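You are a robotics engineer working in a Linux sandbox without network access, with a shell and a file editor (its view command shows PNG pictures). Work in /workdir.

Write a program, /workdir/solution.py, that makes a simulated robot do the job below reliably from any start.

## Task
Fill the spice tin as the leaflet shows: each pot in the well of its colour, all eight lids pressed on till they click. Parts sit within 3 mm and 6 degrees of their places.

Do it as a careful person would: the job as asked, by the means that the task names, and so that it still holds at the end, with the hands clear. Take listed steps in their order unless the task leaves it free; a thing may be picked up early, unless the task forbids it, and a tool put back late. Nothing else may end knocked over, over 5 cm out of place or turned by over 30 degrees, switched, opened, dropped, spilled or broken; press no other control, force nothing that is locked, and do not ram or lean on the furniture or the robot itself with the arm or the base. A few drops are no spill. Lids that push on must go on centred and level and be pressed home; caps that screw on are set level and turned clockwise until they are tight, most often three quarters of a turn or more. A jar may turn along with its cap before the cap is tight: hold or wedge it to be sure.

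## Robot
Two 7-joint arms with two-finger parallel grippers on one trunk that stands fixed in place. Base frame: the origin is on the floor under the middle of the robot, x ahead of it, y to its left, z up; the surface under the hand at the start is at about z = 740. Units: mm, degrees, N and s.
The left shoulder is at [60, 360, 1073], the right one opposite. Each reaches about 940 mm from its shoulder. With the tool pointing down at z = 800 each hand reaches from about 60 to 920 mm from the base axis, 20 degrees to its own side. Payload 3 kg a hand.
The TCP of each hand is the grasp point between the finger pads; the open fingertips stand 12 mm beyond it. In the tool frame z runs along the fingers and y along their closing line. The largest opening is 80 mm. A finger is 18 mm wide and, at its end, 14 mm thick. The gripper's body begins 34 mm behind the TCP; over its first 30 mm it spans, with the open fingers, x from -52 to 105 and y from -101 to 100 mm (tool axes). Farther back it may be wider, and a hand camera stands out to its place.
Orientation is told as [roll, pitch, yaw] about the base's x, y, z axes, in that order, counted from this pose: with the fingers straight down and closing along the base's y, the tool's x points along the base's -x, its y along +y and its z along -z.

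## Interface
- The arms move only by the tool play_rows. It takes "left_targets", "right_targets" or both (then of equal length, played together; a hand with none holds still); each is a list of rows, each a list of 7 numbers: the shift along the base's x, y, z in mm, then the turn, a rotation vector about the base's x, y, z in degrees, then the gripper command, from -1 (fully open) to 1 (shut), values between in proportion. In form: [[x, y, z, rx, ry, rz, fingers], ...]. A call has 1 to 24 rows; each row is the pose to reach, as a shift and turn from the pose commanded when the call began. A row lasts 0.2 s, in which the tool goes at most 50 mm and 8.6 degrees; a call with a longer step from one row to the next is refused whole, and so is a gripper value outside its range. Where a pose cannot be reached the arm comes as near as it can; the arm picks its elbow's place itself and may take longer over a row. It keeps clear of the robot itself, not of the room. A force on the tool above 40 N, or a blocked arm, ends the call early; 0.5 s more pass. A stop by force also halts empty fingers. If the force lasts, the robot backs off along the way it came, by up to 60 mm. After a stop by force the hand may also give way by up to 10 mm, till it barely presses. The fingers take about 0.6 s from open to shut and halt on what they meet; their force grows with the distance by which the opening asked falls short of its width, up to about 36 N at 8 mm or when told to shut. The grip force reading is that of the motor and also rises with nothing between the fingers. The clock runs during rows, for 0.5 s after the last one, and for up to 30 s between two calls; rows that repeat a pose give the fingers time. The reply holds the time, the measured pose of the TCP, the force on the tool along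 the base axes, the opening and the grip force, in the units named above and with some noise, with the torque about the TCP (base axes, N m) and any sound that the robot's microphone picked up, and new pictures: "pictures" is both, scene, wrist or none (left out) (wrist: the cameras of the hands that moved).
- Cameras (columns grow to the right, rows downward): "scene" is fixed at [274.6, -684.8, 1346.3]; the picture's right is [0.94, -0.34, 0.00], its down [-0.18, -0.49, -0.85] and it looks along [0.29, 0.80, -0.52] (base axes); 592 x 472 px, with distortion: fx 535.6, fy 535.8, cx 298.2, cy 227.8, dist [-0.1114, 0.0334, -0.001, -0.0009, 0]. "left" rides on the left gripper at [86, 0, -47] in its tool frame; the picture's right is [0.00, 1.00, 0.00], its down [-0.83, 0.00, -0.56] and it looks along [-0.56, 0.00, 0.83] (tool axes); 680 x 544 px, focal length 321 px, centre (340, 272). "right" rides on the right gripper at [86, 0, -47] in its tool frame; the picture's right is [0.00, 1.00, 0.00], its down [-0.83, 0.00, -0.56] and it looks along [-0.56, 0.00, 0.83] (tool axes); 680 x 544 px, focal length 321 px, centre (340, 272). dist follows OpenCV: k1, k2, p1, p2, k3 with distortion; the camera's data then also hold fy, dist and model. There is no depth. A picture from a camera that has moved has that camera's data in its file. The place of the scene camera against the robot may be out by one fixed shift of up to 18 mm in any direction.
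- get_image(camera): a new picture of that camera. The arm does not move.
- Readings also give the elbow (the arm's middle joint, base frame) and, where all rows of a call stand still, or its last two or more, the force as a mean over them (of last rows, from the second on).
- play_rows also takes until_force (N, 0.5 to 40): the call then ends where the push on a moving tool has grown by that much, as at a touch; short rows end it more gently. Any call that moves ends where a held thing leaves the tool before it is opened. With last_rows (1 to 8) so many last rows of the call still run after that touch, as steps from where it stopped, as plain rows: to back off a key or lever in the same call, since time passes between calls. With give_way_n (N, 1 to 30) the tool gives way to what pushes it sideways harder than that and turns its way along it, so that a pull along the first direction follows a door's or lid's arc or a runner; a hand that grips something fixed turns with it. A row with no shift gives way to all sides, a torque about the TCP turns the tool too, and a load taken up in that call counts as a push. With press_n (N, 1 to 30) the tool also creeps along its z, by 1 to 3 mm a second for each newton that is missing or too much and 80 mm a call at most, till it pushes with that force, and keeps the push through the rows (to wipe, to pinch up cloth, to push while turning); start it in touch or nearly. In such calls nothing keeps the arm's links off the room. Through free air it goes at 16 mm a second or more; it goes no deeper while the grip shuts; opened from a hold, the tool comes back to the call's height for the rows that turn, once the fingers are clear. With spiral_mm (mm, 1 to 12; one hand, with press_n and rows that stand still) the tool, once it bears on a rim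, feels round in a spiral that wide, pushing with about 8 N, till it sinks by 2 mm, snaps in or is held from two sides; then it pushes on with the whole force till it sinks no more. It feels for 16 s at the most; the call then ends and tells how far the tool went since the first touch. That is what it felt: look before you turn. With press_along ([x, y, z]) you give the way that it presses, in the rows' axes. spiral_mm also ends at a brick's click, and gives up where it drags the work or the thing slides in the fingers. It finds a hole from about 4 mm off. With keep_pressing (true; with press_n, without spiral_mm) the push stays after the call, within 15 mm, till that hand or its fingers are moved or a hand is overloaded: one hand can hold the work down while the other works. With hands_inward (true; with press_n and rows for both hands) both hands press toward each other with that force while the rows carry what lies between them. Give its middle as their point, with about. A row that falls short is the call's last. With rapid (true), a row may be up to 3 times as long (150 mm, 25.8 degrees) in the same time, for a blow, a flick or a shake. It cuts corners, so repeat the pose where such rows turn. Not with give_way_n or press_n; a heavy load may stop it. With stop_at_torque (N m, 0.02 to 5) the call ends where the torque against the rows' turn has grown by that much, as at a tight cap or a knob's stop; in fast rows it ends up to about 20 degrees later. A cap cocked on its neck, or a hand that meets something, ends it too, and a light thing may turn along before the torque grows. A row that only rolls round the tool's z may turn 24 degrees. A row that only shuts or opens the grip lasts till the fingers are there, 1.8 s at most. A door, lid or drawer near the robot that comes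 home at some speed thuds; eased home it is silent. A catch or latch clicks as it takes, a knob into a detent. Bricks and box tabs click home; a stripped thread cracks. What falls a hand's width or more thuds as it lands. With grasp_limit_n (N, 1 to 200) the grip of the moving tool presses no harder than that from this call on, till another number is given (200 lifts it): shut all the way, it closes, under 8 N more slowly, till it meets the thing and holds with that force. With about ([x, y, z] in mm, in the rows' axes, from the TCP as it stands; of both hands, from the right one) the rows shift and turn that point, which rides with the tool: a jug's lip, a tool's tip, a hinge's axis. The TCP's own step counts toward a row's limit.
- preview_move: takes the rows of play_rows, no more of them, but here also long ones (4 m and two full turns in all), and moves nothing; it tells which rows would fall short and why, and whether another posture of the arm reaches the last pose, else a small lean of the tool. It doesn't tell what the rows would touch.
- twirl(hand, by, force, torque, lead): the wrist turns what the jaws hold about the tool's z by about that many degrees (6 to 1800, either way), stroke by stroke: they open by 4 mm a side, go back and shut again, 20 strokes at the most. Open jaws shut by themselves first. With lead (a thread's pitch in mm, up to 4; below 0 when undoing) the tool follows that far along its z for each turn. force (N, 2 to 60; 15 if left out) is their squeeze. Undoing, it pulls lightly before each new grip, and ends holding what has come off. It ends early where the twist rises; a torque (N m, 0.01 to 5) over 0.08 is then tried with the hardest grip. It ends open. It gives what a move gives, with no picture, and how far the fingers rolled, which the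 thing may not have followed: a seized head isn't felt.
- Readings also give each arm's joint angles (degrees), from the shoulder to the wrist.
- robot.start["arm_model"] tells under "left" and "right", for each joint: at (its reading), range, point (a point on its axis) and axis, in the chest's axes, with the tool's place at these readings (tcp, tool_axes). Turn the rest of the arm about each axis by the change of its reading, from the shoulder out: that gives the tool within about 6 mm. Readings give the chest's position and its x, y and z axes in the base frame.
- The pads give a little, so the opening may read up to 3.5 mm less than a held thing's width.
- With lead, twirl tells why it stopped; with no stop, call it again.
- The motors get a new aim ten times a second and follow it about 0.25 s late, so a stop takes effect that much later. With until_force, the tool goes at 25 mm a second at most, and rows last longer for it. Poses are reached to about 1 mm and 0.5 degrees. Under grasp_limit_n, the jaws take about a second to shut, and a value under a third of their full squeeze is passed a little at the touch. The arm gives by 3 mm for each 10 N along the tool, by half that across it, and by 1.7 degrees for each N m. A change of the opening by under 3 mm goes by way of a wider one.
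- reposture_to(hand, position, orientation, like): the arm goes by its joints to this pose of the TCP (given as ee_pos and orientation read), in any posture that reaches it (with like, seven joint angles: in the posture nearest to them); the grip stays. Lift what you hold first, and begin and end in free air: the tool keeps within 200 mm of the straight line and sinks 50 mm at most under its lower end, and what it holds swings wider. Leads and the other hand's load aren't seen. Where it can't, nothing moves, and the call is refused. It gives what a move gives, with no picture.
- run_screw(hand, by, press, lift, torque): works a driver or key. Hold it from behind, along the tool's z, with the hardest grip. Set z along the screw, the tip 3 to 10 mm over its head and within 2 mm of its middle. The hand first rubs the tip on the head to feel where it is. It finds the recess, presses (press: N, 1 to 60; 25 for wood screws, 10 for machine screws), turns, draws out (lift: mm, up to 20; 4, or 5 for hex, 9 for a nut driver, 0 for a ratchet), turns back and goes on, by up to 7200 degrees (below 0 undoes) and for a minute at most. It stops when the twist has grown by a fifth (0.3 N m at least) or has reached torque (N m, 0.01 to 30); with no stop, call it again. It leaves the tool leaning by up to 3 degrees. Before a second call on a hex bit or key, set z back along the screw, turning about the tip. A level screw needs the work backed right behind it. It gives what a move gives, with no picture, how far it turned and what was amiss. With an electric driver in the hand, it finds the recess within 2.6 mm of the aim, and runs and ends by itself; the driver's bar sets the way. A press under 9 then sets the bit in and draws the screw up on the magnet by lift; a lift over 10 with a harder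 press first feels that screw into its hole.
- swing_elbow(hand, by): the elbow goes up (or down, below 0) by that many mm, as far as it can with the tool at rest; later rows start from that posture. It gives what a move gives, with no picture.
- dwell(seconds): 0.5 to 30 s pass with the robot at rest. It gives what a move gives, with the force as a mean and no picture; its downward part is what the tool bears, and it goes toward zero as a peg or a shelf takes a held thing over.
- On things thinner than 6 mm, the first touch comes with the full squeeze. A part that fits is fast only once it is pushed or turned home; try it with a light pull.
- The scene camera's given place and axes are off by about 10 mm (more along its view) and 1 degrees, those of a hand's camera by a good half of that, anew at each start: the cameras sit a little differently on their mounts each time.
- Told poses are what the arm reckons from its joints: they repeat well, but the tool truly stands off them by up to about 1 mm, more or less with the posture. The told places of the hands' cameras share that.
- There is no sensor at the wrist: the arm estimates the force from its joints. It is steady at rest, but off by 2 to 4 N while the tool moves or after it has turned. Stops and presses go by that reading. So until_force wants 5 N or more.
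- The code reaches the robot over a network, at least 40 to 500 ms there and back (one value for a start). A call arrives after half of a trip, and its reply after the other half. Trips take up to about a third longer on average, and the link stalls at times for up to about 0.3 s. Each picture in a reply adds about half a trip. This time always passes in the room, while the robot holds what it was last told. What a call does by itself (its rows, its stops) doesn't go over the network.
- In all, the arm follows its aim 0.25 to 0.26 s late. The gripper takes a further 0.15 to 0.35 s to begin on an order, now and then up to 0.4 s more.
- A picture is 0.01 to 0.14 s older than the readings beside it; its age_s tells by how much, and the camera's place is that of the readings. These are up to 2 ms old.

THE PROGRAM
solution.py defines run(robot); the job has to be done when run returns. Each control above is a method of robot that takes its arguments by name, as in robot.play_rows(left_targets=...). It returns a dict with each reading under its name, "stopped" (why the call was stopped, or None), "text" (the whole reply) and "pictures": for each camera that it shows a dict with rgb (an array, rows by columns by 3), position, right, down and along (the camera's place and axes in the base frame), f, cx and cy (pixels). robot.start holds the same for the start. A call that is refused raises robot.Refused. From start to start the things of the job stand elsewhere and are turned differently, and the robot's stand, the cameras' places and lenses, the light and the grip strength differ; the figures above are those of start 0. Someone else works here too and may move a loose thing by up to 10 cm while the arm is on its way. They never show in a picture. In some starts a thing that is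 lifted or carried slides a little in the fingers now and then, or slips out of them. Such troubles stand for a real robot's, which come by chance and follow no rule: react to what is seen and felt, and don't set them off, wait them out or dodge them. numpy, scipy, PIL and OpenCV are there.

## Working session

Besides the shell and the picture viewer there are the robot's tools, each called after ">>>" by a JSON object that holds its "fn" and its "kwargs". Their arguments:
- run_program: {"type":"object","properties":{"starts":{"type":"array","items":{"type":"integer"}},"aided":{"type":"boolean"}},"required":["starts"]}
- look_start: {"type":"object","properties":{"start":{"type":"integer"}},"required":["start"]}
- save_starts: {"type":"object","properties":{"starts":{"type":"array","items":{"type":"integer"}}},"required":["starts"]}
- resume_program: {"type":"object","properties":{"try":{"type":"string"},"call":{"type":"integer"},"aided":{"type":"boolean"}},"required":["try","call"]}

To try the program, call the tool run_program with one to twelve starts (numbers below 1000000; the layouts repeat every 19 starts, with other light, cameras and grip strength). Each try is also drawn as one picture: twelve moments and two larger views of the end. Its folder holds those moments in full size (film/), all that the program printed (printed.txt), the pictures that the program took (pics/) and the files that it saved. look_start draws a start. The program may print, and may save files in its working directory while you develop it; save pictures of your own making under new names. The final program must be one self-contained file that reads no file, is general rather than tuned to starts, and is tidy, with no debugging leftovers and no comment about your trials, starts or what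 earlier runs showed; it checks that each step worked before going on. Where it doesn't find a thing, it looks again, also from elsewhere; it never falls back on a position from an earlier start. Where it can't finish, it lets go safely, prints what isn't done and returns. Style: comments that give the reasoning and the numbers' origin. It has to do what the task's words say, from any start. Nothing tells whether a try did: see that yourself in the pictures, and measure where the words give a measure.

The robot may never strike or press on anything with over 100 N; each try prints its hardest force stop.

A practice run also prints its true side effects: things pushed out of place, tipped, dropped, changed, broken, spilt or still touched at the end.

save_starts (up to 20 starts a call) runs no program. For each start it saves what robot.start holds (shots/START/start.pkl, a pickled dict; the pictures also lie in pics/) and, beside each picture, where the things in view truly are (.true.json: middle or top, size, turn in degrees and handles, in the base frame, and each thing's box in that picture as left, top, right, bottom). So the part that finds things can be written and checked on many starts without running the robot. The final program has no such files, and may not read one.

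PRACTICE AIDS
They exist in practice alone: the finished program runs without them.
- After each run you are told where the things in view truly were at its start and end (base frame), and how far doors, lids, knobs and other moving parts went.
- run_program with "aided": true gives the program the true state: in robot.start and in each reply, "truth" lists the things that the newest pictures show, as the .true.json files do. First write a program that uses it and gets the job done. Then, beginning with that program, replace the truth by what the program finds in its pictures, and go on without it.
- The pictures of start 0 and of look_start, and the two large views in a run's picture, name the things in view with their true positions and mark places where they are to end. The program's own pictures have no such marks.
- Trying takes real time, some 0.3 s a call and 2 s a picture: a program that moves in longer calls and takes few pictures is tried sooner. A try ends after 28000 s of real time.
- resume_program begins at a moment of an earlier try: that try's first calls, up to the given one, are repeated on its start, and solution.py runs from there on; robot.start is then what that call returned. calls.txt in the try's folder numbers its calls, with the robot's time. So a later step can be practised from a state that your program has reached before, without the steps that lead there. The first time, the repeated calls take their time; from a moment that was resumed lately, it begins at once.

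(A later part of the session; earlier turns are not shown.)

>>> {"fn": "run_program", "kwargs": {"starts": [12,0], "aided": true}}

```text
start 12: the program ran to its end; ended at 1154 s after 686 calls; force stops 0; side effects: none; picture: runs/011_start12/film.png
truly, at the start (base frame, mm): round spice tin middle [688.0, 14.0, 790.0], turned 5.0 degrees; salt pot middle [571.0, 503.0, 759.0], turned -125.0 degrees; chilli pot middle [432.0, -163.0, 759.0], turned -27.0 degrees; turmeric pot middle [418.0, 29.0, 759.0], turned 88.0 degrees; mustard pot middle [443.0, 347.0, 759.0], turned -28.0 degrees; curry leaf pot middle [569.0, -202.0, 771.0], turned -10.0 degrees; dal pot middle [563.0, 398.0, 771.0], turned 19.0 degrees; cumin pot middle [508.0, -285.0, 771.0], turned 65.0 degrees; small steel measure middle [740.0, 240.0, 757.0], turned 18.0 degrees; purple measure middle [431.0, -268.0, 747.0], turned 95.0 degrees; notched inner plate middle [743.0, 408.0, 762.0], turned 160.0 degrees; pot lid middle [434.0, 462.0, 752.0], turned -22.0 degrees; pot lid middle [638.0, 194.0, 764.0], turned 5.0 degrees; pot lid middle [556.0, 268.0, 764.0], turned 160.0 degrees; pot lid middle [517.0, -85.0, 764.0], turned 166.0 degrees; pot lid middle [424.0, -64.0, 752.0], turned 149.0 degrees
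truly, at the end (base frame, mm): round spice tin middle [688.0, 14.0, 790.0], turned 5.0 degrees; salt pot middle [688.0, 14.0, 775.0], turned 159.0 degrees; chilli pot middle [753.0, 19.0, 775.0], turned 33.0 degrees; turmeric pot middle [716.0, 72.0, 775.0], turned 108.0 degrees; mustard pot middle [652.0, 67.0, 775.0], turned -85.0 degrees; curry leaf pot middle [624.0, 9.0, 775.0], turned -21.0 degrees; dal pot middle [661.0, -44.0, 775.0], turned -104.0 degrees; cumin pot middle [724.0, -39.0, 775.0], turned 62.0 degrees; small steel measure middle [740.0, 240.0, 757.0], turned 18.0 degrees; purple measure middle [431.0, -268.0, 747.0], turned 95.0 degrees; notched inner plate middle [743.0, 408.0, 762.0], turned 160.0 degrees; pot lid middle [753.0, 19.0, 800.0], turned -55.0 degrees; pot lid middle [638.0, 194.0, 764.0], turned 5.0 degrees; pot lid middle [441.0, 200.0, 752.0], turned 144.0 degrees; pot lid middle [517.0, -85.0, 764.0], turned 166.0 degrees; pot lid middle [424.0, -64.0, 752.0], turned 149.0 degrees
mustard pot: the mustard is not where it was
chilli pot's lid: the left arm fell short
chilli pot's lid: the chilli pot's lid did not go home
chilli pot's lid: the chilli pot's lid did not go home
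chilli pot's lid: the chilli pot's lid did not go home
chilli pot's lid: the chilli pot's lid did not go home
chilli pot's lid: the chilli pot's lid did not go home
chilli pot's lid: the chilli pot's lid did not go home

start 0: the program ran to its end; ended at 1455 s after 717 calls; force stops 0; side effects: none; picture: runs/011_start0/film.png
truly, at the start (base frame, mm): round spice tin middle [735.0, 180.0, 790.0], turned -90.0 degrees; salt pot middle [591.0, 503.0, 771.0], turned 25.0 degrees; chilli pot middle [477.0, 57.0, 759.0], turned 161.0 degrees; turmeric pot middle [585.0, 259.0, 771.0], turned 87.0 degrees; mustard pot middle [661.0, 331.0, 771.0], turned 131.0 degrees; curry leaf pot middle [559.0, -243.0, 771.0], turned -158.0 degrees; dal pot middle [556.0, 601.0, 771.0], turned -78.0 degrees; cumin pot middle [643.0, 15.0, 771.0], turned -90.0 degrees; small steel measure middle [782.0, 332.0, 757.0], turned 0.0 degrees; purple measure middle [779.0, 28.0, 759.0], turned 0.0 degrees; notched inner plate middle [793.0, 586.0, 762.0], turned 37.0 degrees; pot lid middle [474.0, 356.0, 752.0], turned 172.0 degrees; pot lid middle [494.0, 269.0, 752.0], turned 3.0 degrees; pot lid middle [578.0, 373.0, 764.0], turned 99.0 degrees; pot lid middle [479.0, -34.0, 752.0], turned -112.0 degrees; pot lid middle [588.0, -154.0, 764.0], turned 3.0 degrees
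truly, at the end (base frame, mm): round spice tin middle [735.0, 180.0, 790.0], turned -90.0 degrees; salt pot middle [736.0, 180.0, 775.0], turned -5.0 degrees; turmeric pot middle [791.0, 148.0, 775.0], turned 69.0 degrees; mustard pot middle [791.0, 212.0, 775.0], turned -175.0 degrees; curry leaf pot middle [736.0, 244.0, 775.0], turned -83.0 degrees; small steel measure middle [782.0, 332.0, 757.0], turned 0.0 degrees; purple measure middle [779.0, 28.0, 759.0], turned 0.0 degrees; notched inner plate middle [793.0, 586.0, 762.0], turned 37.0 degrees; pot lid middle [791.0, 212.0, 800.0], turned -177.0 degrees; pot lid middle [440.0, 199.0, 752.0], turned -9.0 degrees; pot lid middle [578.0, 373.0, 764.0], turned 99.0 degrees; pot lid middle [479.0, -34.0, 752.0], turned -112.0 degrees; pot lid middle [588.0, -154.0, 764.0], turned 3.0 degrees; pot lid middle [624.0, -55.0, 764.0], turned 178.0 degrees; pot lid middle [488.0, -138.0, 752.0], turned -10.0 degrees; big round lid middle [769.0, -132.0, 775.0], turned -90.0 degrees
mustard pot's lid: the left arm fell short
mustard pot's lid: the mustard pot's lid did not go home
mustard pot's lid: the mustard pot's lid did not go home
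mustard pot's lid: the mustard pot's lid did not go home
mustard pot's lid: the mustard pot's lid did not go home
mustard pot's lid: the mustard pot's lid did not go home
mustard pot's lid: the mustard pot's lid did not go home
```

```bash
cd /workdir; grep -hE '!!|END|sits|SLIDE|Error' runs/011_start*/log.txt | tr -s ' ' | cut -c1-170
```

```text
[90] !! FIND [] ()
[160] sits salt pot 28 True [ 0.1 -0.3 0.1] tilt 1.4 sup 0.64 0.63 err [-1. -0.9 0.1] tilt 1.4/0
[191] sits mustard pot 33 True [-0.9 -0.4 -0.2] tilt 1.2 sup 0.57 0.46 err [-0.6 -1.3 -0.1] tilt 1.2/0
[224] sits turmeric pot 38 True [ 0.2 0.3 -0.5] tilt 1.2 sup 0.65 0.62 err [-0.4 -0.5 -0.7] tilt 1.2/0
[265] sits curry leaf pot 43 True [ 0.5 -0.9 -1.5] tilt 1.1 sup 0.61 0.54 err [ 0.4 -1.7 -1.6] tilt 1.1/0
[300] sits chilli pot 48 True [-0.6 0.2 -0.5] tilt 1.3 sup 0.65 0.56 err [ 0.2 -0.6 -0.9] tilt 1.3/0
[337] sits dal pot 53 True [-0.7 0.4 -0.5] tilt 1.0 sup 0.56 0.50 err [-0.3 -0.2 -0.4] tilt 1.0/0
[372] sits cumin pot 58 True [-0.3 0.2 -0.6] tilt 0.8 sup 0.49 0.43 err [ 0.1 -0.5 -0.8] tilt 0.8/0
[412] !! FIND ["cumin pot's lid"] (array([790.2, 211.3, 879.6]),)
[604] !! FIND ["dal pot's lid", "cumin pot's lid"] (array([439.7, 199.4, 854.9]),)
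[775] !! FIND ["dal pot's lid", "cumin pot's lid"] (array([439.9, 199.6, 854.5]),)
[938] !! FIND ["dal pot's lid", "cumin pot's lid"] (array([439.5, 199.4, 854.4]),)
[1109] !! FIND ["dal pot's lid", "cumin pot's lid"] (array([440.3, 200.4, 854.1]),)
[1280] !! FIND ["dal pot's lid", "cumin pot's lid"] (array([439.7, 200. , 855.2]),)
[1455] END ["salt pot's lid", "chilli pot's lid", "turmeric pot's lid", "mustard pot's lid", "curry leaf pot's lid", "dal pot's lid", "cumin pot's lid", 'inner plate', 'p
[63] !! FIND [] ()
[125] sits salt pot 27 True [-0.7 -0.1 -0.1] tilt 1.1 sup 0.62 0.57 err [-0.7 0. 0.1] tilt 1.1/0
[155] sits chilli pot 32 True [-0.9 0.2 -0. ] tilt 1.8 sup 0.60 0.53 err [-0.3 -0.6 0.5] tilt 1.8/0
[185] sits cumin pot 37 True [ 0. 0.2 -0.2] tilt 1.8 sup 0.59 0.56 err [ 0.3 -0.4 -0.2] tilt 1.8/0
[220] sits turmeric pot 42 True [ 0.5 -0.1 0.1] tilt 0.7 sup 0.60 0.58 err [-0. -0.8 -0.2] tilt 0.7/0
[256] sits dal pot 47 True [ 0.5 -0.2 -0. ] tilt 2.0 sup 0.62 0.56 err [ 0. 0.4 -0.1] tilt 2.0/0
[266] !! SETBACK in pick the mustard is not where it was
[271] !! FIND ['mustard pot'] (array([444.4, 346.6, 855.3]),)
[308] sits mustard pot 59 True [-0.1 0.5 -0. ] tilt 2.7 sup 0.48 0.43 err [-0.7 -0.4 0.5] tilt 2.7/0
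[340] sits curry leaf pot 64 True [ 0.2 0.4 -0.6] tilt 2.0 sup 0.47 0.41 err [ 0.3 0.1 -1. ] tilt 2.0/0
[380] !! FIND ["cumin pot's lid"] (array([753.2, 18.9, 879.3]),)
[531] !! FIND ["dal pot's lid", "cumin pot's lid"] (array([438.2, 199.9, 854.3]),)
[654] !! FIND ["dal pot's lid", "cumin pot's lid"] (array([439.4, 200.3, 854.7]),)
[776] !! FIND ["dal pot's lid", "cumin pot's lid"] (array([441. , 199.2, 855.1]),)
[898] !! FIND ["dal pot's lid", "cumin pot's lid"] (array([441.2, 199. , 854.9]),)
[1024] !! FIND ["dal pot's lid", "cumin pot's lid"] (array([440.2, 200. , 855.3]),)
[1154] END ["salt pot's lid", "chilli pot's lid", "turmeric pot's lid", "mustard pot's lid", "curry leaf pot's lid", "dal pot's lid", "cumin pot's lid", 'inner plate', 'p
```

```bash
cd /workdir && wc -l src/*.py && cat build.sh && cat src/a_model.py
```

```text
  208 src/a_model.py
  183 src/b_vision.py
  183 src/c_find.py
  160 src/d_plan.py
  100 src/e_arm.py
  461 src/f_job.py
 1295 total
#!/bin/sh
cd /workdir; cat src/[a-z]_*.py > dev/sol.py
if [ "$1" = final ]; then cp dev/sol.py solution.py; else cat dev/sol.py dev/debug_tail.py > solution.py; fi
"""Fill the spice tin: seven pots, their lids, the inner plate, two measures, the big lid.

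Every part is described by a few upright tubes. That one description gives the outline that
is fitted to the hand cameras' pictures, tells what hides what, and is the obstacle that the
grasp planner keeps the hand off. Units: mm, degrees, N.
"""
import contextlib
import copy
import itertools

import cv2
import numpy as np
from scipy.optimize import least_squares, linear_sum_assignment
from scipy.spatial.transform import Rotation

# ------------------------------------------------------------------------------ geometry

X, Y, Z = np.eye(3)


def unit(v):
    return v / np.maximum(np.linalg.norm(v, axis=-1, keepdims=True), 1e-9)


def turn(vector):
    """The rotation matrix of a rotation vector in degrees."""
    return Rotation.from_rotvec(vector, degrees=True).as_matrix()


def turn_vector(matrix):
    return Rotation.from_matrix(matrix).as_rotvec(degrees=True)


def heading(v):
    return np.degrees(np.arctan2(v[1], v[0]))


def towards(angle):
    """The level unit vector of a heading (or of an array of them)."""
    a = np.radians(angle)
    return np.stack([np.cos(a), np.sin(a), 0 * a], axis=-1)


def wrap(angle):
    return (angle + 180) % 360 - 180


def apart(a, b):
    """The distance of two points as seen from above."""
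    return np.hypot(a[0] - b[0], a[1] - b[1])


class Pose:
    def __init__(self, p=(0, 0, 0), R=np.eye(3)):
        self.p, self.R = np.array(p, float), R

    def __matmul__(self, other):
        return Pose(self.apply(other.p), self.R @ other.R)

    def apply(self, points):
        return np.asarray(points) @ self.R.T + self.p

    def local(self, points):
        return (np.asarray(points) - self.p) @ self.R

    def inverse(self):
        return Pose(-self.p @ self.R, self.R.T)

    def shifted(self, by):
        return Pose(self.p + by, self.R)

    def at_height(self, z):
        return self.shifted((z - self.p[2]) * Z)

    @property
    def tilt(self):
        return np.degrees(np.arccos(np.clip(self.R[2, 2], -1, 1)))

    @property
    def yaw(self):
        """The turn about the vertical that is left when the tilt is taken out."""
        R = self.R
        return heading((R[0, 0] + R[1, 1], R[1, 0] - R[0, 1]))


def upright(p, yaw=0.0):
    return Pose(p, turn(yaw * Z))


# ----------------------------------------------------------------------------- the parts
# Sizes are measured by triangulation in calibrated hand-camera pictures. A part's origin is
# the middle of its foot (of the bowl's foot for a measure), with z up.

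TABLE = 740.0
BOARD = TABLE + 12          # top of the grey board on which most parts lie


def tube(outer, bottom, top, inner=0.0, at=(0, 0)):
    return at[0], at[1], inner, outer, bottom, top


class Shape:
    """Tubes are solid and show edges, blocks are only solid, lines are only edges."""

    def __init__(self, tubes=(), blocks=(), lines=()):
        self.tubes, self.blocks = np.reshape(tubes, (-1, 6)), np.reshape(blocks, (-1, 6))
        self.solids = np.r_[self.tubes, self.blocks]
        points, tangents = [], []
        for x, y, inner, outer, bottom, top in tubes:
            for r, z in ((outer, top), (outer, bottom), (inner, top)):
                angles = np.linspace(0, 360, int(10 * np.sqrt(r)), endpoint=False)
                points.append((x, y, z) + r * towards(angles))
                tangents.append(towards(angles + 90))
        for a, b in np.reshape(lines, (-1, 2, 3)):
            count = max(3, int(np.linalg.norm(b - a) / 2))
            points.append(np.linspace(a, b, count + 2)[1:-1])
            tangents.append(np.tile(unit(b - a), (count, 1)))
        self.points, self.tangents = np.vstack(points), np.vstack(tangents)
        self.radius = np.hypot(*self.points[:, :2].T).max()
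        self.height = self.points[:, 2].max()
        self.round = not self.solids[:, :2].any()

    def edges(self, eye):
        """Edge points and their directions, with the flanks that the tubes show to this eye."""
        tall = self.tubes[self.tubes[:, 5] - self.tubes[:, 4] > 9]
        centre, radius = tall[:, :2], tall[:, 3:4]
        sight = eye[:2] - centre
        cosine = np.minimum(radius / np.linalg.norm(sight, axis=1, keepdims=True), 1)
        foot = centre + radius * cosine * unit(sight)
        side = radius * np.sqrt(1 - cosine ** 2) * unit(sight)[:, ::-1] * (1, -1)
        flanks = [np.c_[foot + sign * side, tall[:, 4] * (1 - k) + tall[:, 5] * k][cosine[:, 0] < 0.8]
                  for sign in (-1, 1) for k in (0.2, 0.4, 0.6, 0.8)]
        flanks = np.vstack(flanks)
        return np.r_[self.points, flanks], np.r_[self.tangents, np.tile(Z, (len(flanks), 1))]

    def hides(self, points, eye):
        """Which of the points lie behind one of the solids, seen from the eye."""
        x, y, inner, outer, bottom, top = self.solids.T[:, :, None]
        skin = 0.3                                  # a solid must not hide its own edges
        dx, dy, dz = (eye - points).T + 1e-6
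        px, py = points[:, 0] - x, points[:, 1] - y
        ends = np.sort([(bottom + skin - points[:, 2]) / dz, (top - skin - points[:, 2]) / dz], 0)
        ends = np.clip(ends, 0, 1)
        nearest = np.clip(-(px * dx + py * dy) / (dx * dx + dy * dy), *ends)
        closest = np.hypot(px + nearest * dx, py + nearest * dy)
        farthest = np.hypot(px + ends * dx, py + ends * dy).max(0)
        return ((ends[1] > ends[0]) & (closest < outer - skin) & (farthest > inner + skin)).any(0)


def measure_shape(radius, height):
    """A bowl with a flat handle, 10 wide, that ends 88 from the bowl's middle along x."""
    return Shape([tube(radius, height - 1.5, height, radius - 1.6)],
                 [tube(5, height - 2.5, height, at=(x, 0)) for x in np.linspace(radius + 4, 83, 13)],
                 [((radius, y, height), (88, y, height)) for y in (-5, 5)]
                 + [((88, -5, height), (88, 5, height))])


# The wells' places, as on the leaflet; the tin's key points along its y.
WELLS = {"salt": np.zeros(3)}
WELLS.update({name: 64 * towards(angle) for name, angle in (
    ("chilli", 0), ("turmeric", 60), ("mustard", 120), ("curry leaf", 180), ("dal", 240), ("cumin", 300))})
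WELL_FLOOR, LID_SEAT, LEDGE, RIM, PLATE_TOP = 4.0, 32.0, 62.0, 76.0, 3.6
PURPLE_RING, STEEL_RING = (-36, 42), (-36, -42)

TIN = Shape([tube(100, 0, RIM, 97)] + [tube(30, WELL_FLOOR, 14, 27, at) for at in WELLS.values()],
            [tube(100, LEDGE - 3, LEDGE, 93.3), tube(6, LEDGE, 74, at=(0, 93))])
POT = Shape([tube(24.7, 1.4, 37.8, 23.4)], [tube(24.7, 1.4, 36)])
POT_LID = Shape([tube(27.5, 1, 7.8), tube(6.4, 8.3, 19.8), tube(7.7, 19.8, 23.6)])
PLATE = Shape([tube(95.8, 0, PLATE_TOP), tube(8.5, PLATE_TOP, 16), tube(11, 16, 20.5),
               tube(23.3, PLATE_TOP, 7.6, 20.3, PURPLE_RING), tube(17.4, PLATE_TOP, 7.6, 14.3, STEEL_RING)]
              + [tube(2.3, PLATE_TOP, 17, at=(38, y + side)) for y in (-42, 42) for side in (-9.2, 9.2)],
              lines=[((x, 86, PLATE_TOP), (x, 95, PLATE_TOP)) for x in (-6, 6)])
PURPLE, STEEL = measure_shape(19.5, 14.8), measure_shape(14.2, 11)
BIG_LID = Shape([tube(102.3, 0, 13), tube(93.7, 13, 20), tube(11.7, 23, 39), tube(15, 39, 46)],
                [tube(90.5, 20, 23)])


class Thing:
    def __init__(self, name, shape, pose):
        self.name, self.shape, self.pose = name, shape, pose

    def at(self, pose):
        twin = copy.copy(self)
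        twin.pose = pose
        return twin

    @property
    def middle(self):
        return self.pose.apply(self.shape.height / 2 * Z)


# ------------------------------------------------------------------------------ the hand
# Hand poses use the frame in which the orientation readings are zero: z runs from the
# fingertips up to the wrist, y along the closing line, and the camera stands out along -x.

FINGERTIP = 12.0


def slab(x0, x1, y0, y1, z):
    return [(x0, y0, z), (x1, y0, z), (x1, y1, z), (x0, y1, z)]


def finger_pieces(gap):
    """Each piece is the hull of a lower and an upper rectangle."""
    levels = [slab(-9, 9, 0, 14, -FINGERTIP), slab(-9, 9, 0, 15.5, 6),
              slab(-10.5, 10.5, 5, 26.5, 21), slab(-10.5, 10.5, 0, 26.5, 34)]
    finger = np.array([a + b for a, b in zip(levels, levels[1:])]) + gap / 2 * Y
    return np.r_[finger, finger * (1, -1, 1)]
```

```bash
cd /workdir && cat src/b_vision.py src/c_find.py
```

```text
# -------------------------------------------------------------------------------- vision

CAMERA_AXES = turn(-34.2 * Y) @ np.array([Y, X, -Z]).T      # right, down, along in the hand
NOMINAL_MOUNT = Pose((-86, 0, 47), CAMERA_AXES)


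def sample(image, pixels):
    pixels = np.asarray(pixels, np.float32)
    grid = pixels.reshape(-1, pixels.shape[-2], 2)
    values = cv2.remap(image, grid, None, cv2.INTER_LINEAR, borderMode=cv2.BORDER_REPLICATE)
    return values.reshape(pixels.shape[:-1] + image.shape[2:])


def edge_field(image):
    """Cosine and sine of twice the gradient's angle, fading where there is only grain.

    Faint edges (glass) thus count as much as strong ones, and clutter averages to zero.
    """
    gx, gy = (cv2.Sobel(image, cv2.CV_32F, *order) / 8 for order in ((1, 0), (0, 1)))
    xx, yy, xy = (cv2.transform(a * b, np.ones((1, 3))) for a, b in ((gx, gx), (gy, gy), (gx, gy)))
    return np.dstack([xx - yy, 2 * xy]) / (xx + yy + 8)[..., None]


class View:
    """One hand-camera picture with the place from which it was taken."""

    def __init__(self, picture, tcp, gap, mount):
        self.rgb = picture["rgb"]
        self.image = cv2.GaussianBlur(self.rgb.astype(np.float32), (0, 0), 0.6)
        self.field = edge_field(self.image)
        self.focal = picture["f"]
        self.centre = np.array([picture["cx"], picture["cy"]]) - 0.5
        # The picture's axes are told more finely than the hand's orientation.
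        axes = turn(turn_vector(np.transpose([picture[key] for key in ("right", "down", "along")])))
        self.hand, self.gap = Pose(tcp, axes @ CAMERA_AXES.T), gap
        self.set_mount(mount)

    def set_mount(self, mount):
        self.camera = self.hand @ mount
        self.free = np.zeros(self.rgb.shape[:2], np.uint8)
        self.free[1:-1, 1:-1] = 1
        palm = np.array(slab(-20, 20, -101, 101, 34) + slab(-20, 20, -101, 101, 50))
        for piece in (*finger_pieces(self.gap), palm):
            corners = np.int32(self.project(self.hand.apply(piece)))
            cv2.fillConvexPoly(self.free, cv2.convexHull(corners), 0)
        self.free = cv2.erode(self.free, np.ones((7, 7)))

    def project(self, points):
        q = self.camera.local(points)
        return q[..., :2] / np.maximum(q[..., 2:], 1) * self.focal + self.centre

    def shows(self, points, others=()):
        """Which points are in the picture, clear of the fingers and of the other things."""
        seen = sample(self.free, self.project(points)) > 0
        for other in others:
            if seen.any():
                seen[seen] = ~other.shape.hides(other.pose.local(points[seen]), other.pose.local(self.camera.p))
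        return seen

    def normals(self, points, tangents):
        """Where edge points fall in the picture, and the direction across the edge there."""
        pixels = self.project(points)
        return pixels, unit(self.project(points + 0.1 * tangents) - pixels)[..., ::-1] * (1, -1)

    def edginess(self, points, tangents):
        """From 1 where the picture has an edge along the tangent to -1 where it runs across."""
        pixels, normals = self.normals(points, tangents)
        field, nx, ny = sample(self.field, pixels), normals[..., 0], normals[..., 1]
        return field[..., 0] * (nx * nx - ny * ny) + field[..., 1] * 2 * nx * ny

    def nearest_edges(self, pixels, normals, width):
        """Signed distance along each normal to a strong edge near by, and how sure that is."""
        steps = np.arange(-width - 1, width + 1.1, 0.5)
        profile = sample(self.image, pixels[:, None] + normals[:, None] * steps[:, None])
        slope = np.linalg.norm(profile[:, 2:] - profile[:, :-2], axis=2)
        before, here, after, steps = slope[:, :-2], slope[:, 1:-1], slope[:, 2:], steps[2:-2]
        sure = ((here >= before) & (here > after)) * here ** 2 / (here ** 2 + 36)
        best = np.arange(len(pixels)), np.argmax(sure * here ** 0.3 / (1 + (steps / width) ** 2), 1)
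        bend = np.minimum(before - 2 * here + after, -1e-3)[best]
        return steps[best[1]] + 0.25 * (before - after)[best] / bend, sure[best]

    def from_above(self, corner, size, z, step=1.0):
        """The picture laid flat on the level z (rows along x), and where it is valid."""
        K = np.array([[self.focal, 0, self.centre[0]], [0, self.focal, self.centre[1]], Z])
        H = K @ self.camera.R.T @ np.c_[step * Y, step * X, (*corner, z) - self.camera.p]
        flat = [cv2.warpPerspective(image, H, (size[1], size[0]), flags=cv2.WARP_INVERSE_MAP | 1)
                for image in (self.image, self.free)]
        depth = H[2, 0] * np.arange(size[1]) + H[2, 1] * np.arange(size[0])[:, None] + H[2, 2]
        return flat[0], (flat[1] > 0) & (depth > 0)


def outline(thing, view, others=()):
    """The thing's edge points and tangents that this view shows, in the thing's frame."""
    points, tangents = thing.shape.edges(thing.pose.local(view.camera.p))
    seen = view.shows(thing.pose.apply(points), [thing, *others])
    return points[seen], tangents[seen]


def support(thing, views, others=()):
    """How well the pictures bear out the thing's outline: about 0.7 if true, 0 by chance."""
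    total, count = 0.0, 30              # so a few lucky points prove nothing
    for view in views:
        points, tangents = outline(thing, view, others)
        if len(points):
            total += view.edginess(thing.pose.apply(points), tangents @ thing.pose.R.T).sum()
            count += len(points)
    return total / count


def best_of(thing, poses, views, others=()):
    """The thing at that one of many poses, all near its present one, that fits the views best."""
    R, p = np.array([pose.R.T for pose in poses]), np.array([pose.p for pose in poses])
    total = np.zeros(len(poses))
    for view in views:
        points, tangents = outline(thing, view, others)
        if len(points):
            total += view.edginess(points @ R + p[:, None], tangents @ R).sum(1)
    return thing.at(poses[np.argmax(total)])


# How far a fit may be expected to move a thing: mm along, then degrees about x, y and z.
FLAT = (10, 10, 0, 0, 0, 10)
FREE = (10, 10, 10, 15, 15, 15)


def fit(thing, views, others=(), freedom=FREE, widths=(4, 3, 2, 1.5, 1.5), axes=np.eye(3)):
    """The thing moved so that its outline lies on the pictures' edges (robust Gauss-Newton).

    Edges are sought within each of the widths (pixels) in turn; freedom counts in the axes.
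    """
    scale = np.kron(np.eye(2), axes) * np.r_[freedom[:3], np.radians(freedom[3:])]
    moved = np.zeros(6)
    for width in widths:
        pivot = thing.middle
        rows = []
        for view in views:
            points, tangents = outline(thing, view, others)
            if not len(points):
                continue
            points = thing.pose.apply(points)
            pixels, normals = view.normals(points, tangents @ thing.pose.R.T)
            q = view.camera.local(points)
            # Pixels that an edge moves along its normal for each mm that its point moves.
            gain = np.c_[normals, -(normals * q[:, :2]).sum(1) / q[:, 2]] * view.focal / q[:, 2:]
            gain = gain @ view.camera.R.T
            rows.append(np.c_[np.c_[gain, np.cross(points - pivot, gain)] @ scale,
                              np.transpose(view.nearest_edges(pixels, normals, width))])
        if not rows:
            break
        rows = np.vstack(rows)
        J, miss, sure, step = rows[:, :6], rows[:, 6], rows[:, 7], np.zeros(6)
        for _ in range(6):
            weighted = J.T * sure / (1 + ((miss - J @ step) / (0.35 * width)) ** 2)
            step = np.linalg.solve(weighted @ J + np.eye(6), weighted @ miss - moved)
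        moved += step
        shift, spin = np.split(scale @ step, 2)
        thing = thing.at(Pose(pivot + shift, turn(np.degrees(spin))) @ thing.pose.shifted(-pivot))
    return thing


# Edges of a wide-open finger (pad, its border with the metal, the metal's outline), measured
# with a camera whose mount was known from a bundle adjustment.
FINGER_EDGES = np.array([
    [(-6.0, 1.0, -11.9), (-6.0, 8.5, -11.9)], [(-8.68, 9.39, -11.6), (-9.03, 9.34, 5.6)],
    [(-8.0, 8.0, 5.8), (8.0, 8.0, 5.8)], [(8.75, 1.0, 5.34), (8.75, 7.6, 5.34)],
    [(-8.77, 14.17, -11.0), (-8.78, 14.48, 5.0)], [(-9.03, 16.27, 6.82), (-10.21, 24.22, 20.55)],
    [(9.03, 8.72, 7.12), (9.9, 15.17, 18.35)]]) + 40 * Y
OPEN_FINGERS = Shape(lines=np.r_[FINGER_EDGES, FINGER_EDGES * (1, -1, 1)])


def find_mount(views):
    """The camera's true pose in the hand, from where its open fingers appear in the views."""
    fixed = [copy.copy(view) for view in views]
    for view in fixed:
        view.camera, view.free = NOMINAL_MOUNT, np.pad(np.ones_like(view.free)[4:-4, 4:-4], 4)
    # A mount is off by some 3 mm across the view and 5 mm along it: search four times as far.
    across, along = np.arange(-13, 13, 0.8), np.arange(-21, 21, 1.5)
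    shifts = [Pose(CAMERA_AXES @ shift) for shift in itertools.product(across, across, along)]
    fingers = best_of(Thing("fingers", OPEN_FINGERS, Pose()), shifts, fixed[:3])
    fingers = fit(fingers, fixed, freedom=(3, 3, 3, 1, 1, 1), widths=(5, 4, 3, 2, 1.5, 1.5))
    return fingers.pose.inverse() @ NOMINAL_MOUNT, support(fingers, fixed)


# ----------------------------------------------------------------------- finding the parts

# Support of true parts is 0.6 to 0.85; that of a part's outline on a look-alike is under 0.6.
CLEAR, LIKELY = 0.7, 0.5


def ring_centres(view, radius, z):
    """Where the view shows something like a circle of this radius on the level z, and how well."""
    step = 1.0 if radius < 50 else 2.0
    corner = view.camera.p[:2] - 400 * step ** 0.5          # farther off, the view is too slanting
    flat, valid = view.from_above(corner, (int(800 / step ** 0.5),) * 2, z, step)
    field = edge_field(flat) * valid[..., None]
    half = int(radius / step) + 3
    rows, columns = np.mgrid[-half:half + 1, -half:half + 1]
    ring = np.exp(-(np.hypot(rows, columns) - radius / step) ** 2 / 1.5)
    angle = 2 * np.arctan2(rows, columns)
    score = sum(cv2.filter2D(field[..., i], -1, wave(angle) * ring / ring.sum(), borderType=cv2.BORDER_CONSTANT)
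                for i, wave in enumerate((np.cos, np.sin)))
    peaks = np.argwhere((score == cv2.dilate(score, np.ones((21, 21)))) & (score > 0.2))
    return [(score[tuple(peak)], np.r_[corner + step * peak, z]) for peak in peaks]


def explains(thing, eye, centre):
    """Whether a circle seen from the eye about this centre is just one of the thing's own."""
    tubes = thing.shape.tubes
    axis_points = thing.pose.apply(np.linspace(tubes[:, [0, 1, 4]], tubes[:, [0, 1, 5]], 4))
    return np.linalg.norm(np.cross(axis_points - eye, unit(centre - eye)), axis=-1).min() < 9


def nearest_views(views, point, others=(), count=4):
    """The nearest views, those first in which the point's surroundings are free to see."""
    around = point + 20 * towards(np.arange(0, 360, 45))
    return sorted(views, key=lambda view: np.linalg.norm(view.camera.p - point)
                  - 400 * view.shows(around, others).mean())[:count]


def spun(thing, views, others=()):
    """The thing turned about its own axis to where its outline fits best."""
    if thing.shape.round:
        return thing
    # A measure across the board's edge (12 high, 88 from the bowl) slopes by up to 9 degrees.
    slopes = (0, -4.5, 4.5, -9, 9) if thing.shape in (PURPLE, STEEL) else (0,)
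    turns = Rotation.from_euler("ZY", list(itertools.product(range(360), slopes)), degrees=True)
    return best_of(thing, [thing.pose @ Pose(R=R) for R in turns.as_matrix()], views, others)


def settle(thing, views, others=(), tipped=True):
    """The best fit near the thing's pose, and its support: flat on table or board, else leaning."""
    eye, top = views[0].camera.p, thing.shape.tubes[0, 5] * Z
    sight = thing.pose.apply(top) - eye
    results = []
    for level in (TABLE, BOARD):
        foot = eye + sight * (level + top[2] - eye[2]) / sight[2] - top
        flat = fit(thing.at(upright(foot, thing.pose.yaw)), views, others, FLAT)
        results.append((flat, support(flat, views, others)))
    starts = [thing] if max(value for _, value in results) < CLEAR else []
    if tipped and starts:
        # Try it tipped every way about the circle that was seen, nearer and farther as well.
        shifts = [rise * sight / sight[2] + (dx, dy, 0)
                  for rise in range(-9, 10, 3) for dx in (-1.5, 0, 1.5) for dy in (-1.5, 0, 1.5)]
        leaning = []
        for tilt, angle in itertools.product((12, 24), range(0, 360, 45)):
            pose = Pose(eye + sight, turn(tilt * towards(angle))) @ upright(-top, thing.pose.yaw)
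            leaning.append(best_of(thing.at(pose), [pose.shifted(by) for by in shifts], views, others))
        starts += sorted(leaning, key=lambda start: -support(start, views, others))[:3]
    for start in starts:
        free = fit(start, views, others)
        results.append((free, support(free, views, others) - 0.04))     # freedom alone gains this much
    return max(results, key=lambda result: result[1])


def search(shapes, views, others=(), levels=((TABLE + BOARD) / 2,)):
    """One thing for each of the shapes, as far as the views show them, none of them an 'other'.

    Each sighting of a shape's main circle is fitted in several views. Clear cases are taken
    at once; the doubtful rest is then also tried tipped, and competes by support.
    """
    wanted, found = list(shapes), []
    sightings = [(value, shape, view.camera.p, centre)
                 for shape in dict.fromkeys(shapes) for view in views for level in levels
                 for value, centre in ring_centres(view, shape.tubes[0, 3], level + shape.tubes[0, 5])]
    sightings.sort(key=lambda sighting: -sighting[0])

    def take(thing):
        middle = thing.middle
        if thing.shape in wanted and not any(np.linalg.norm(middle - old.middle) < 22
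                                             for old in (*found, *others) if old.shape is not TIN):
            wanted.remove(thing.shape)
            found.append(thing)

    for tipped in (False, True):
        doubtful = []
        for _, shape, eye, centre in sightings:
            known, tried = [*others, *found], [thing for thing, _ in doubtful if thing.shape is shape]
            if shape not in wanted or len(tried) > 24 or any(explains(old, eye, centre) for old in known):
                continue
            if sum(explains(old, eye, centre) for old in tried) > 1:
                continue
            known = [old for old in known if apart(old.pose.p, centre) < old.shape.radius + shape.radius + 90]
            near = nearest_views(views, centre, known)
            slope = (centre - eye) / (centre - eye)[2]
            poses = [Pose(centre - shape.tubes[0, 5] * Z + rise * slope) for rise in range(-12, 13)]
            thing = best_of(Thing("", shape, poses[12]), poses, near, known)
            thing, value = settle(spun(thing, near, known), near, known, tipped)
            if value > CLEAR:
                take(thing)
            else:
                doubtful.append((thing, value))
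    for thing, value in sorted(doubtful, key=lambda result: -result[1]):
        if value > LIKELY:
            take(thing)
    return found


def colour_of(points, views, others):
    """Median red/green, blue/green and brightness (log scale) of the points in the views."""
    colours = [sample(view.image, view.project(points))[view.shows(points, others)] for view in views]
    red, green, blue = np.log(np.median(np.vstack([*colours, (128, 128, 128)]), 0) + 8)
    return np.array([red - green, blue - green, green / 2])


# Mean colour_of each spice and of each well's floor; light and camera change them by about 0.1.
SPICE_COLOURS = {"salt": (0, 0, 2.6), "chilli": (0.8, -0.15, 2.0), "turmeric": (0.3, -1.15, 2.45),
                 "mustard": (0.1, 0, 1.95), "curry leaf": (-0.2, -0.4, 2.2), "dal": (0.25, -0.8, 2.4),
                 "cumin": (0.15, -0.2, 2.15)}
WELL_COLOURS = {"salt": (0, 0, 2.5), "chilli": (0.55, -0.05, 2.05), "turmeric": (0.2, -1.15, 2.3),
                "mustard": (0, 0, 1.8), "curry leaf": (-0.55, -0.55, 2.2), "dal": (0.55, -0.5, 2.1),
                "cumin": (0.2, -0.1, 2.05)}
PATCH = 18 * towards(np.arange(0, 360, 10))         # inside a pot's or well's rim, outside a lid's knob


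def name_pots(pots, names, views, others):
    """Give each pot one of the names, so that the spices' colours agree best over all."""
    if not pots:
        return
    colours = [colour_of(pot.pose.apply(PATCH + 36.5 * Z), nearest_views(views, pot.middle), others) for pot in pots]
    misfit = [[np.sum((colour - SPICE_COLOURS[name]) ** 2) for name in names] for colour in colours]
    for i, j in zip(*linear_sum_assignment(misfit)):
        pots[i].name = names[j]


def turned_by_colour(tin, views, filled=()):
    """The wells' outline repeats every 60 degrees: take the turn at which their colours agree."""
    def misfit(pose):
        total = 0
        for name, at in WELLS.items():
            z, expected = (41, SPICE_COLOURS[name]) if name in filled else (8, WELL_COLOURS[name])
            total += np.sum((colour_of(pose.apply(at + PATCH + z * Z), views, [Thing("", TIN, pose)]) - expected) ** 2)
        return total
    return tin.at(min((tin.pose @ upright((0, 0, 0), yaw) for yaw in range(0, 360, 60)), key=misfit))


class Room:
    """The board, the wall at the table's left end and the leaflet that leans behind the board."""

    SIZE = np.array([335, 850])         # of the board, which lies square to the table

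    def __init__(self, views, tin):
        corner, size = np.round(tin.pose.p[:2] - (330, 700)), (560, 1400)
        boardlike = np.zeros(size, np.float32)
        for view in views:
            flat, valid = view.from_above(corner, size, BOARD)
            warmth = np.ma.array((flat[..., 0] - flat[..., 2]) / (flat[..., 0] + flat[..., 2] + 1), mask=~valid)
            # Grey board lies just in front of the tin, bare wood at the near end of this window.
            grey, wood = np.ma.median(warmth[165:225, 550:850]), np.ma.median(warmth[:70, 450:950])
            share = (warmth - grey) / (wood - grey)
            boardlike += np.ma.clip(1 - 3 * abs(share), -1, 1).filled(0)
        sums = cv2.boxFilter(boardlike, -1, tuple(self.SIZE[::-1]), anchor=(0, 0), borderType=cv2.BORDER_CONSTANT)
        self.middle = corner + np.unravel_index(np.argmax(sums), size) + self.SIZE / 2

    def off_board(self, points):
        """How far outside the board's outline the points are; negative inside."""
        return (abs(np.asarray(points)[..., :2] - self.middle) - self.SIZE / 2).max(-1)

    def clearance(self, points):
        x, y, z = np.moveaxis(points, -1, 0)
        # The leaflet's foot is at least 15 behind the board, and it leans back by 30 degrees.
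        # The table, and with it the free room, ends 175 beyond the board.
        back, left = self.middle + self.SIZE / 2
        return np.minimum.reduce([z - TABLE, np.maximum(z - BOARD, self.off_board(points) - 2),
                                  back + 15 + 0.57 * (z - TABLE) - x, left + 155 - y])
```

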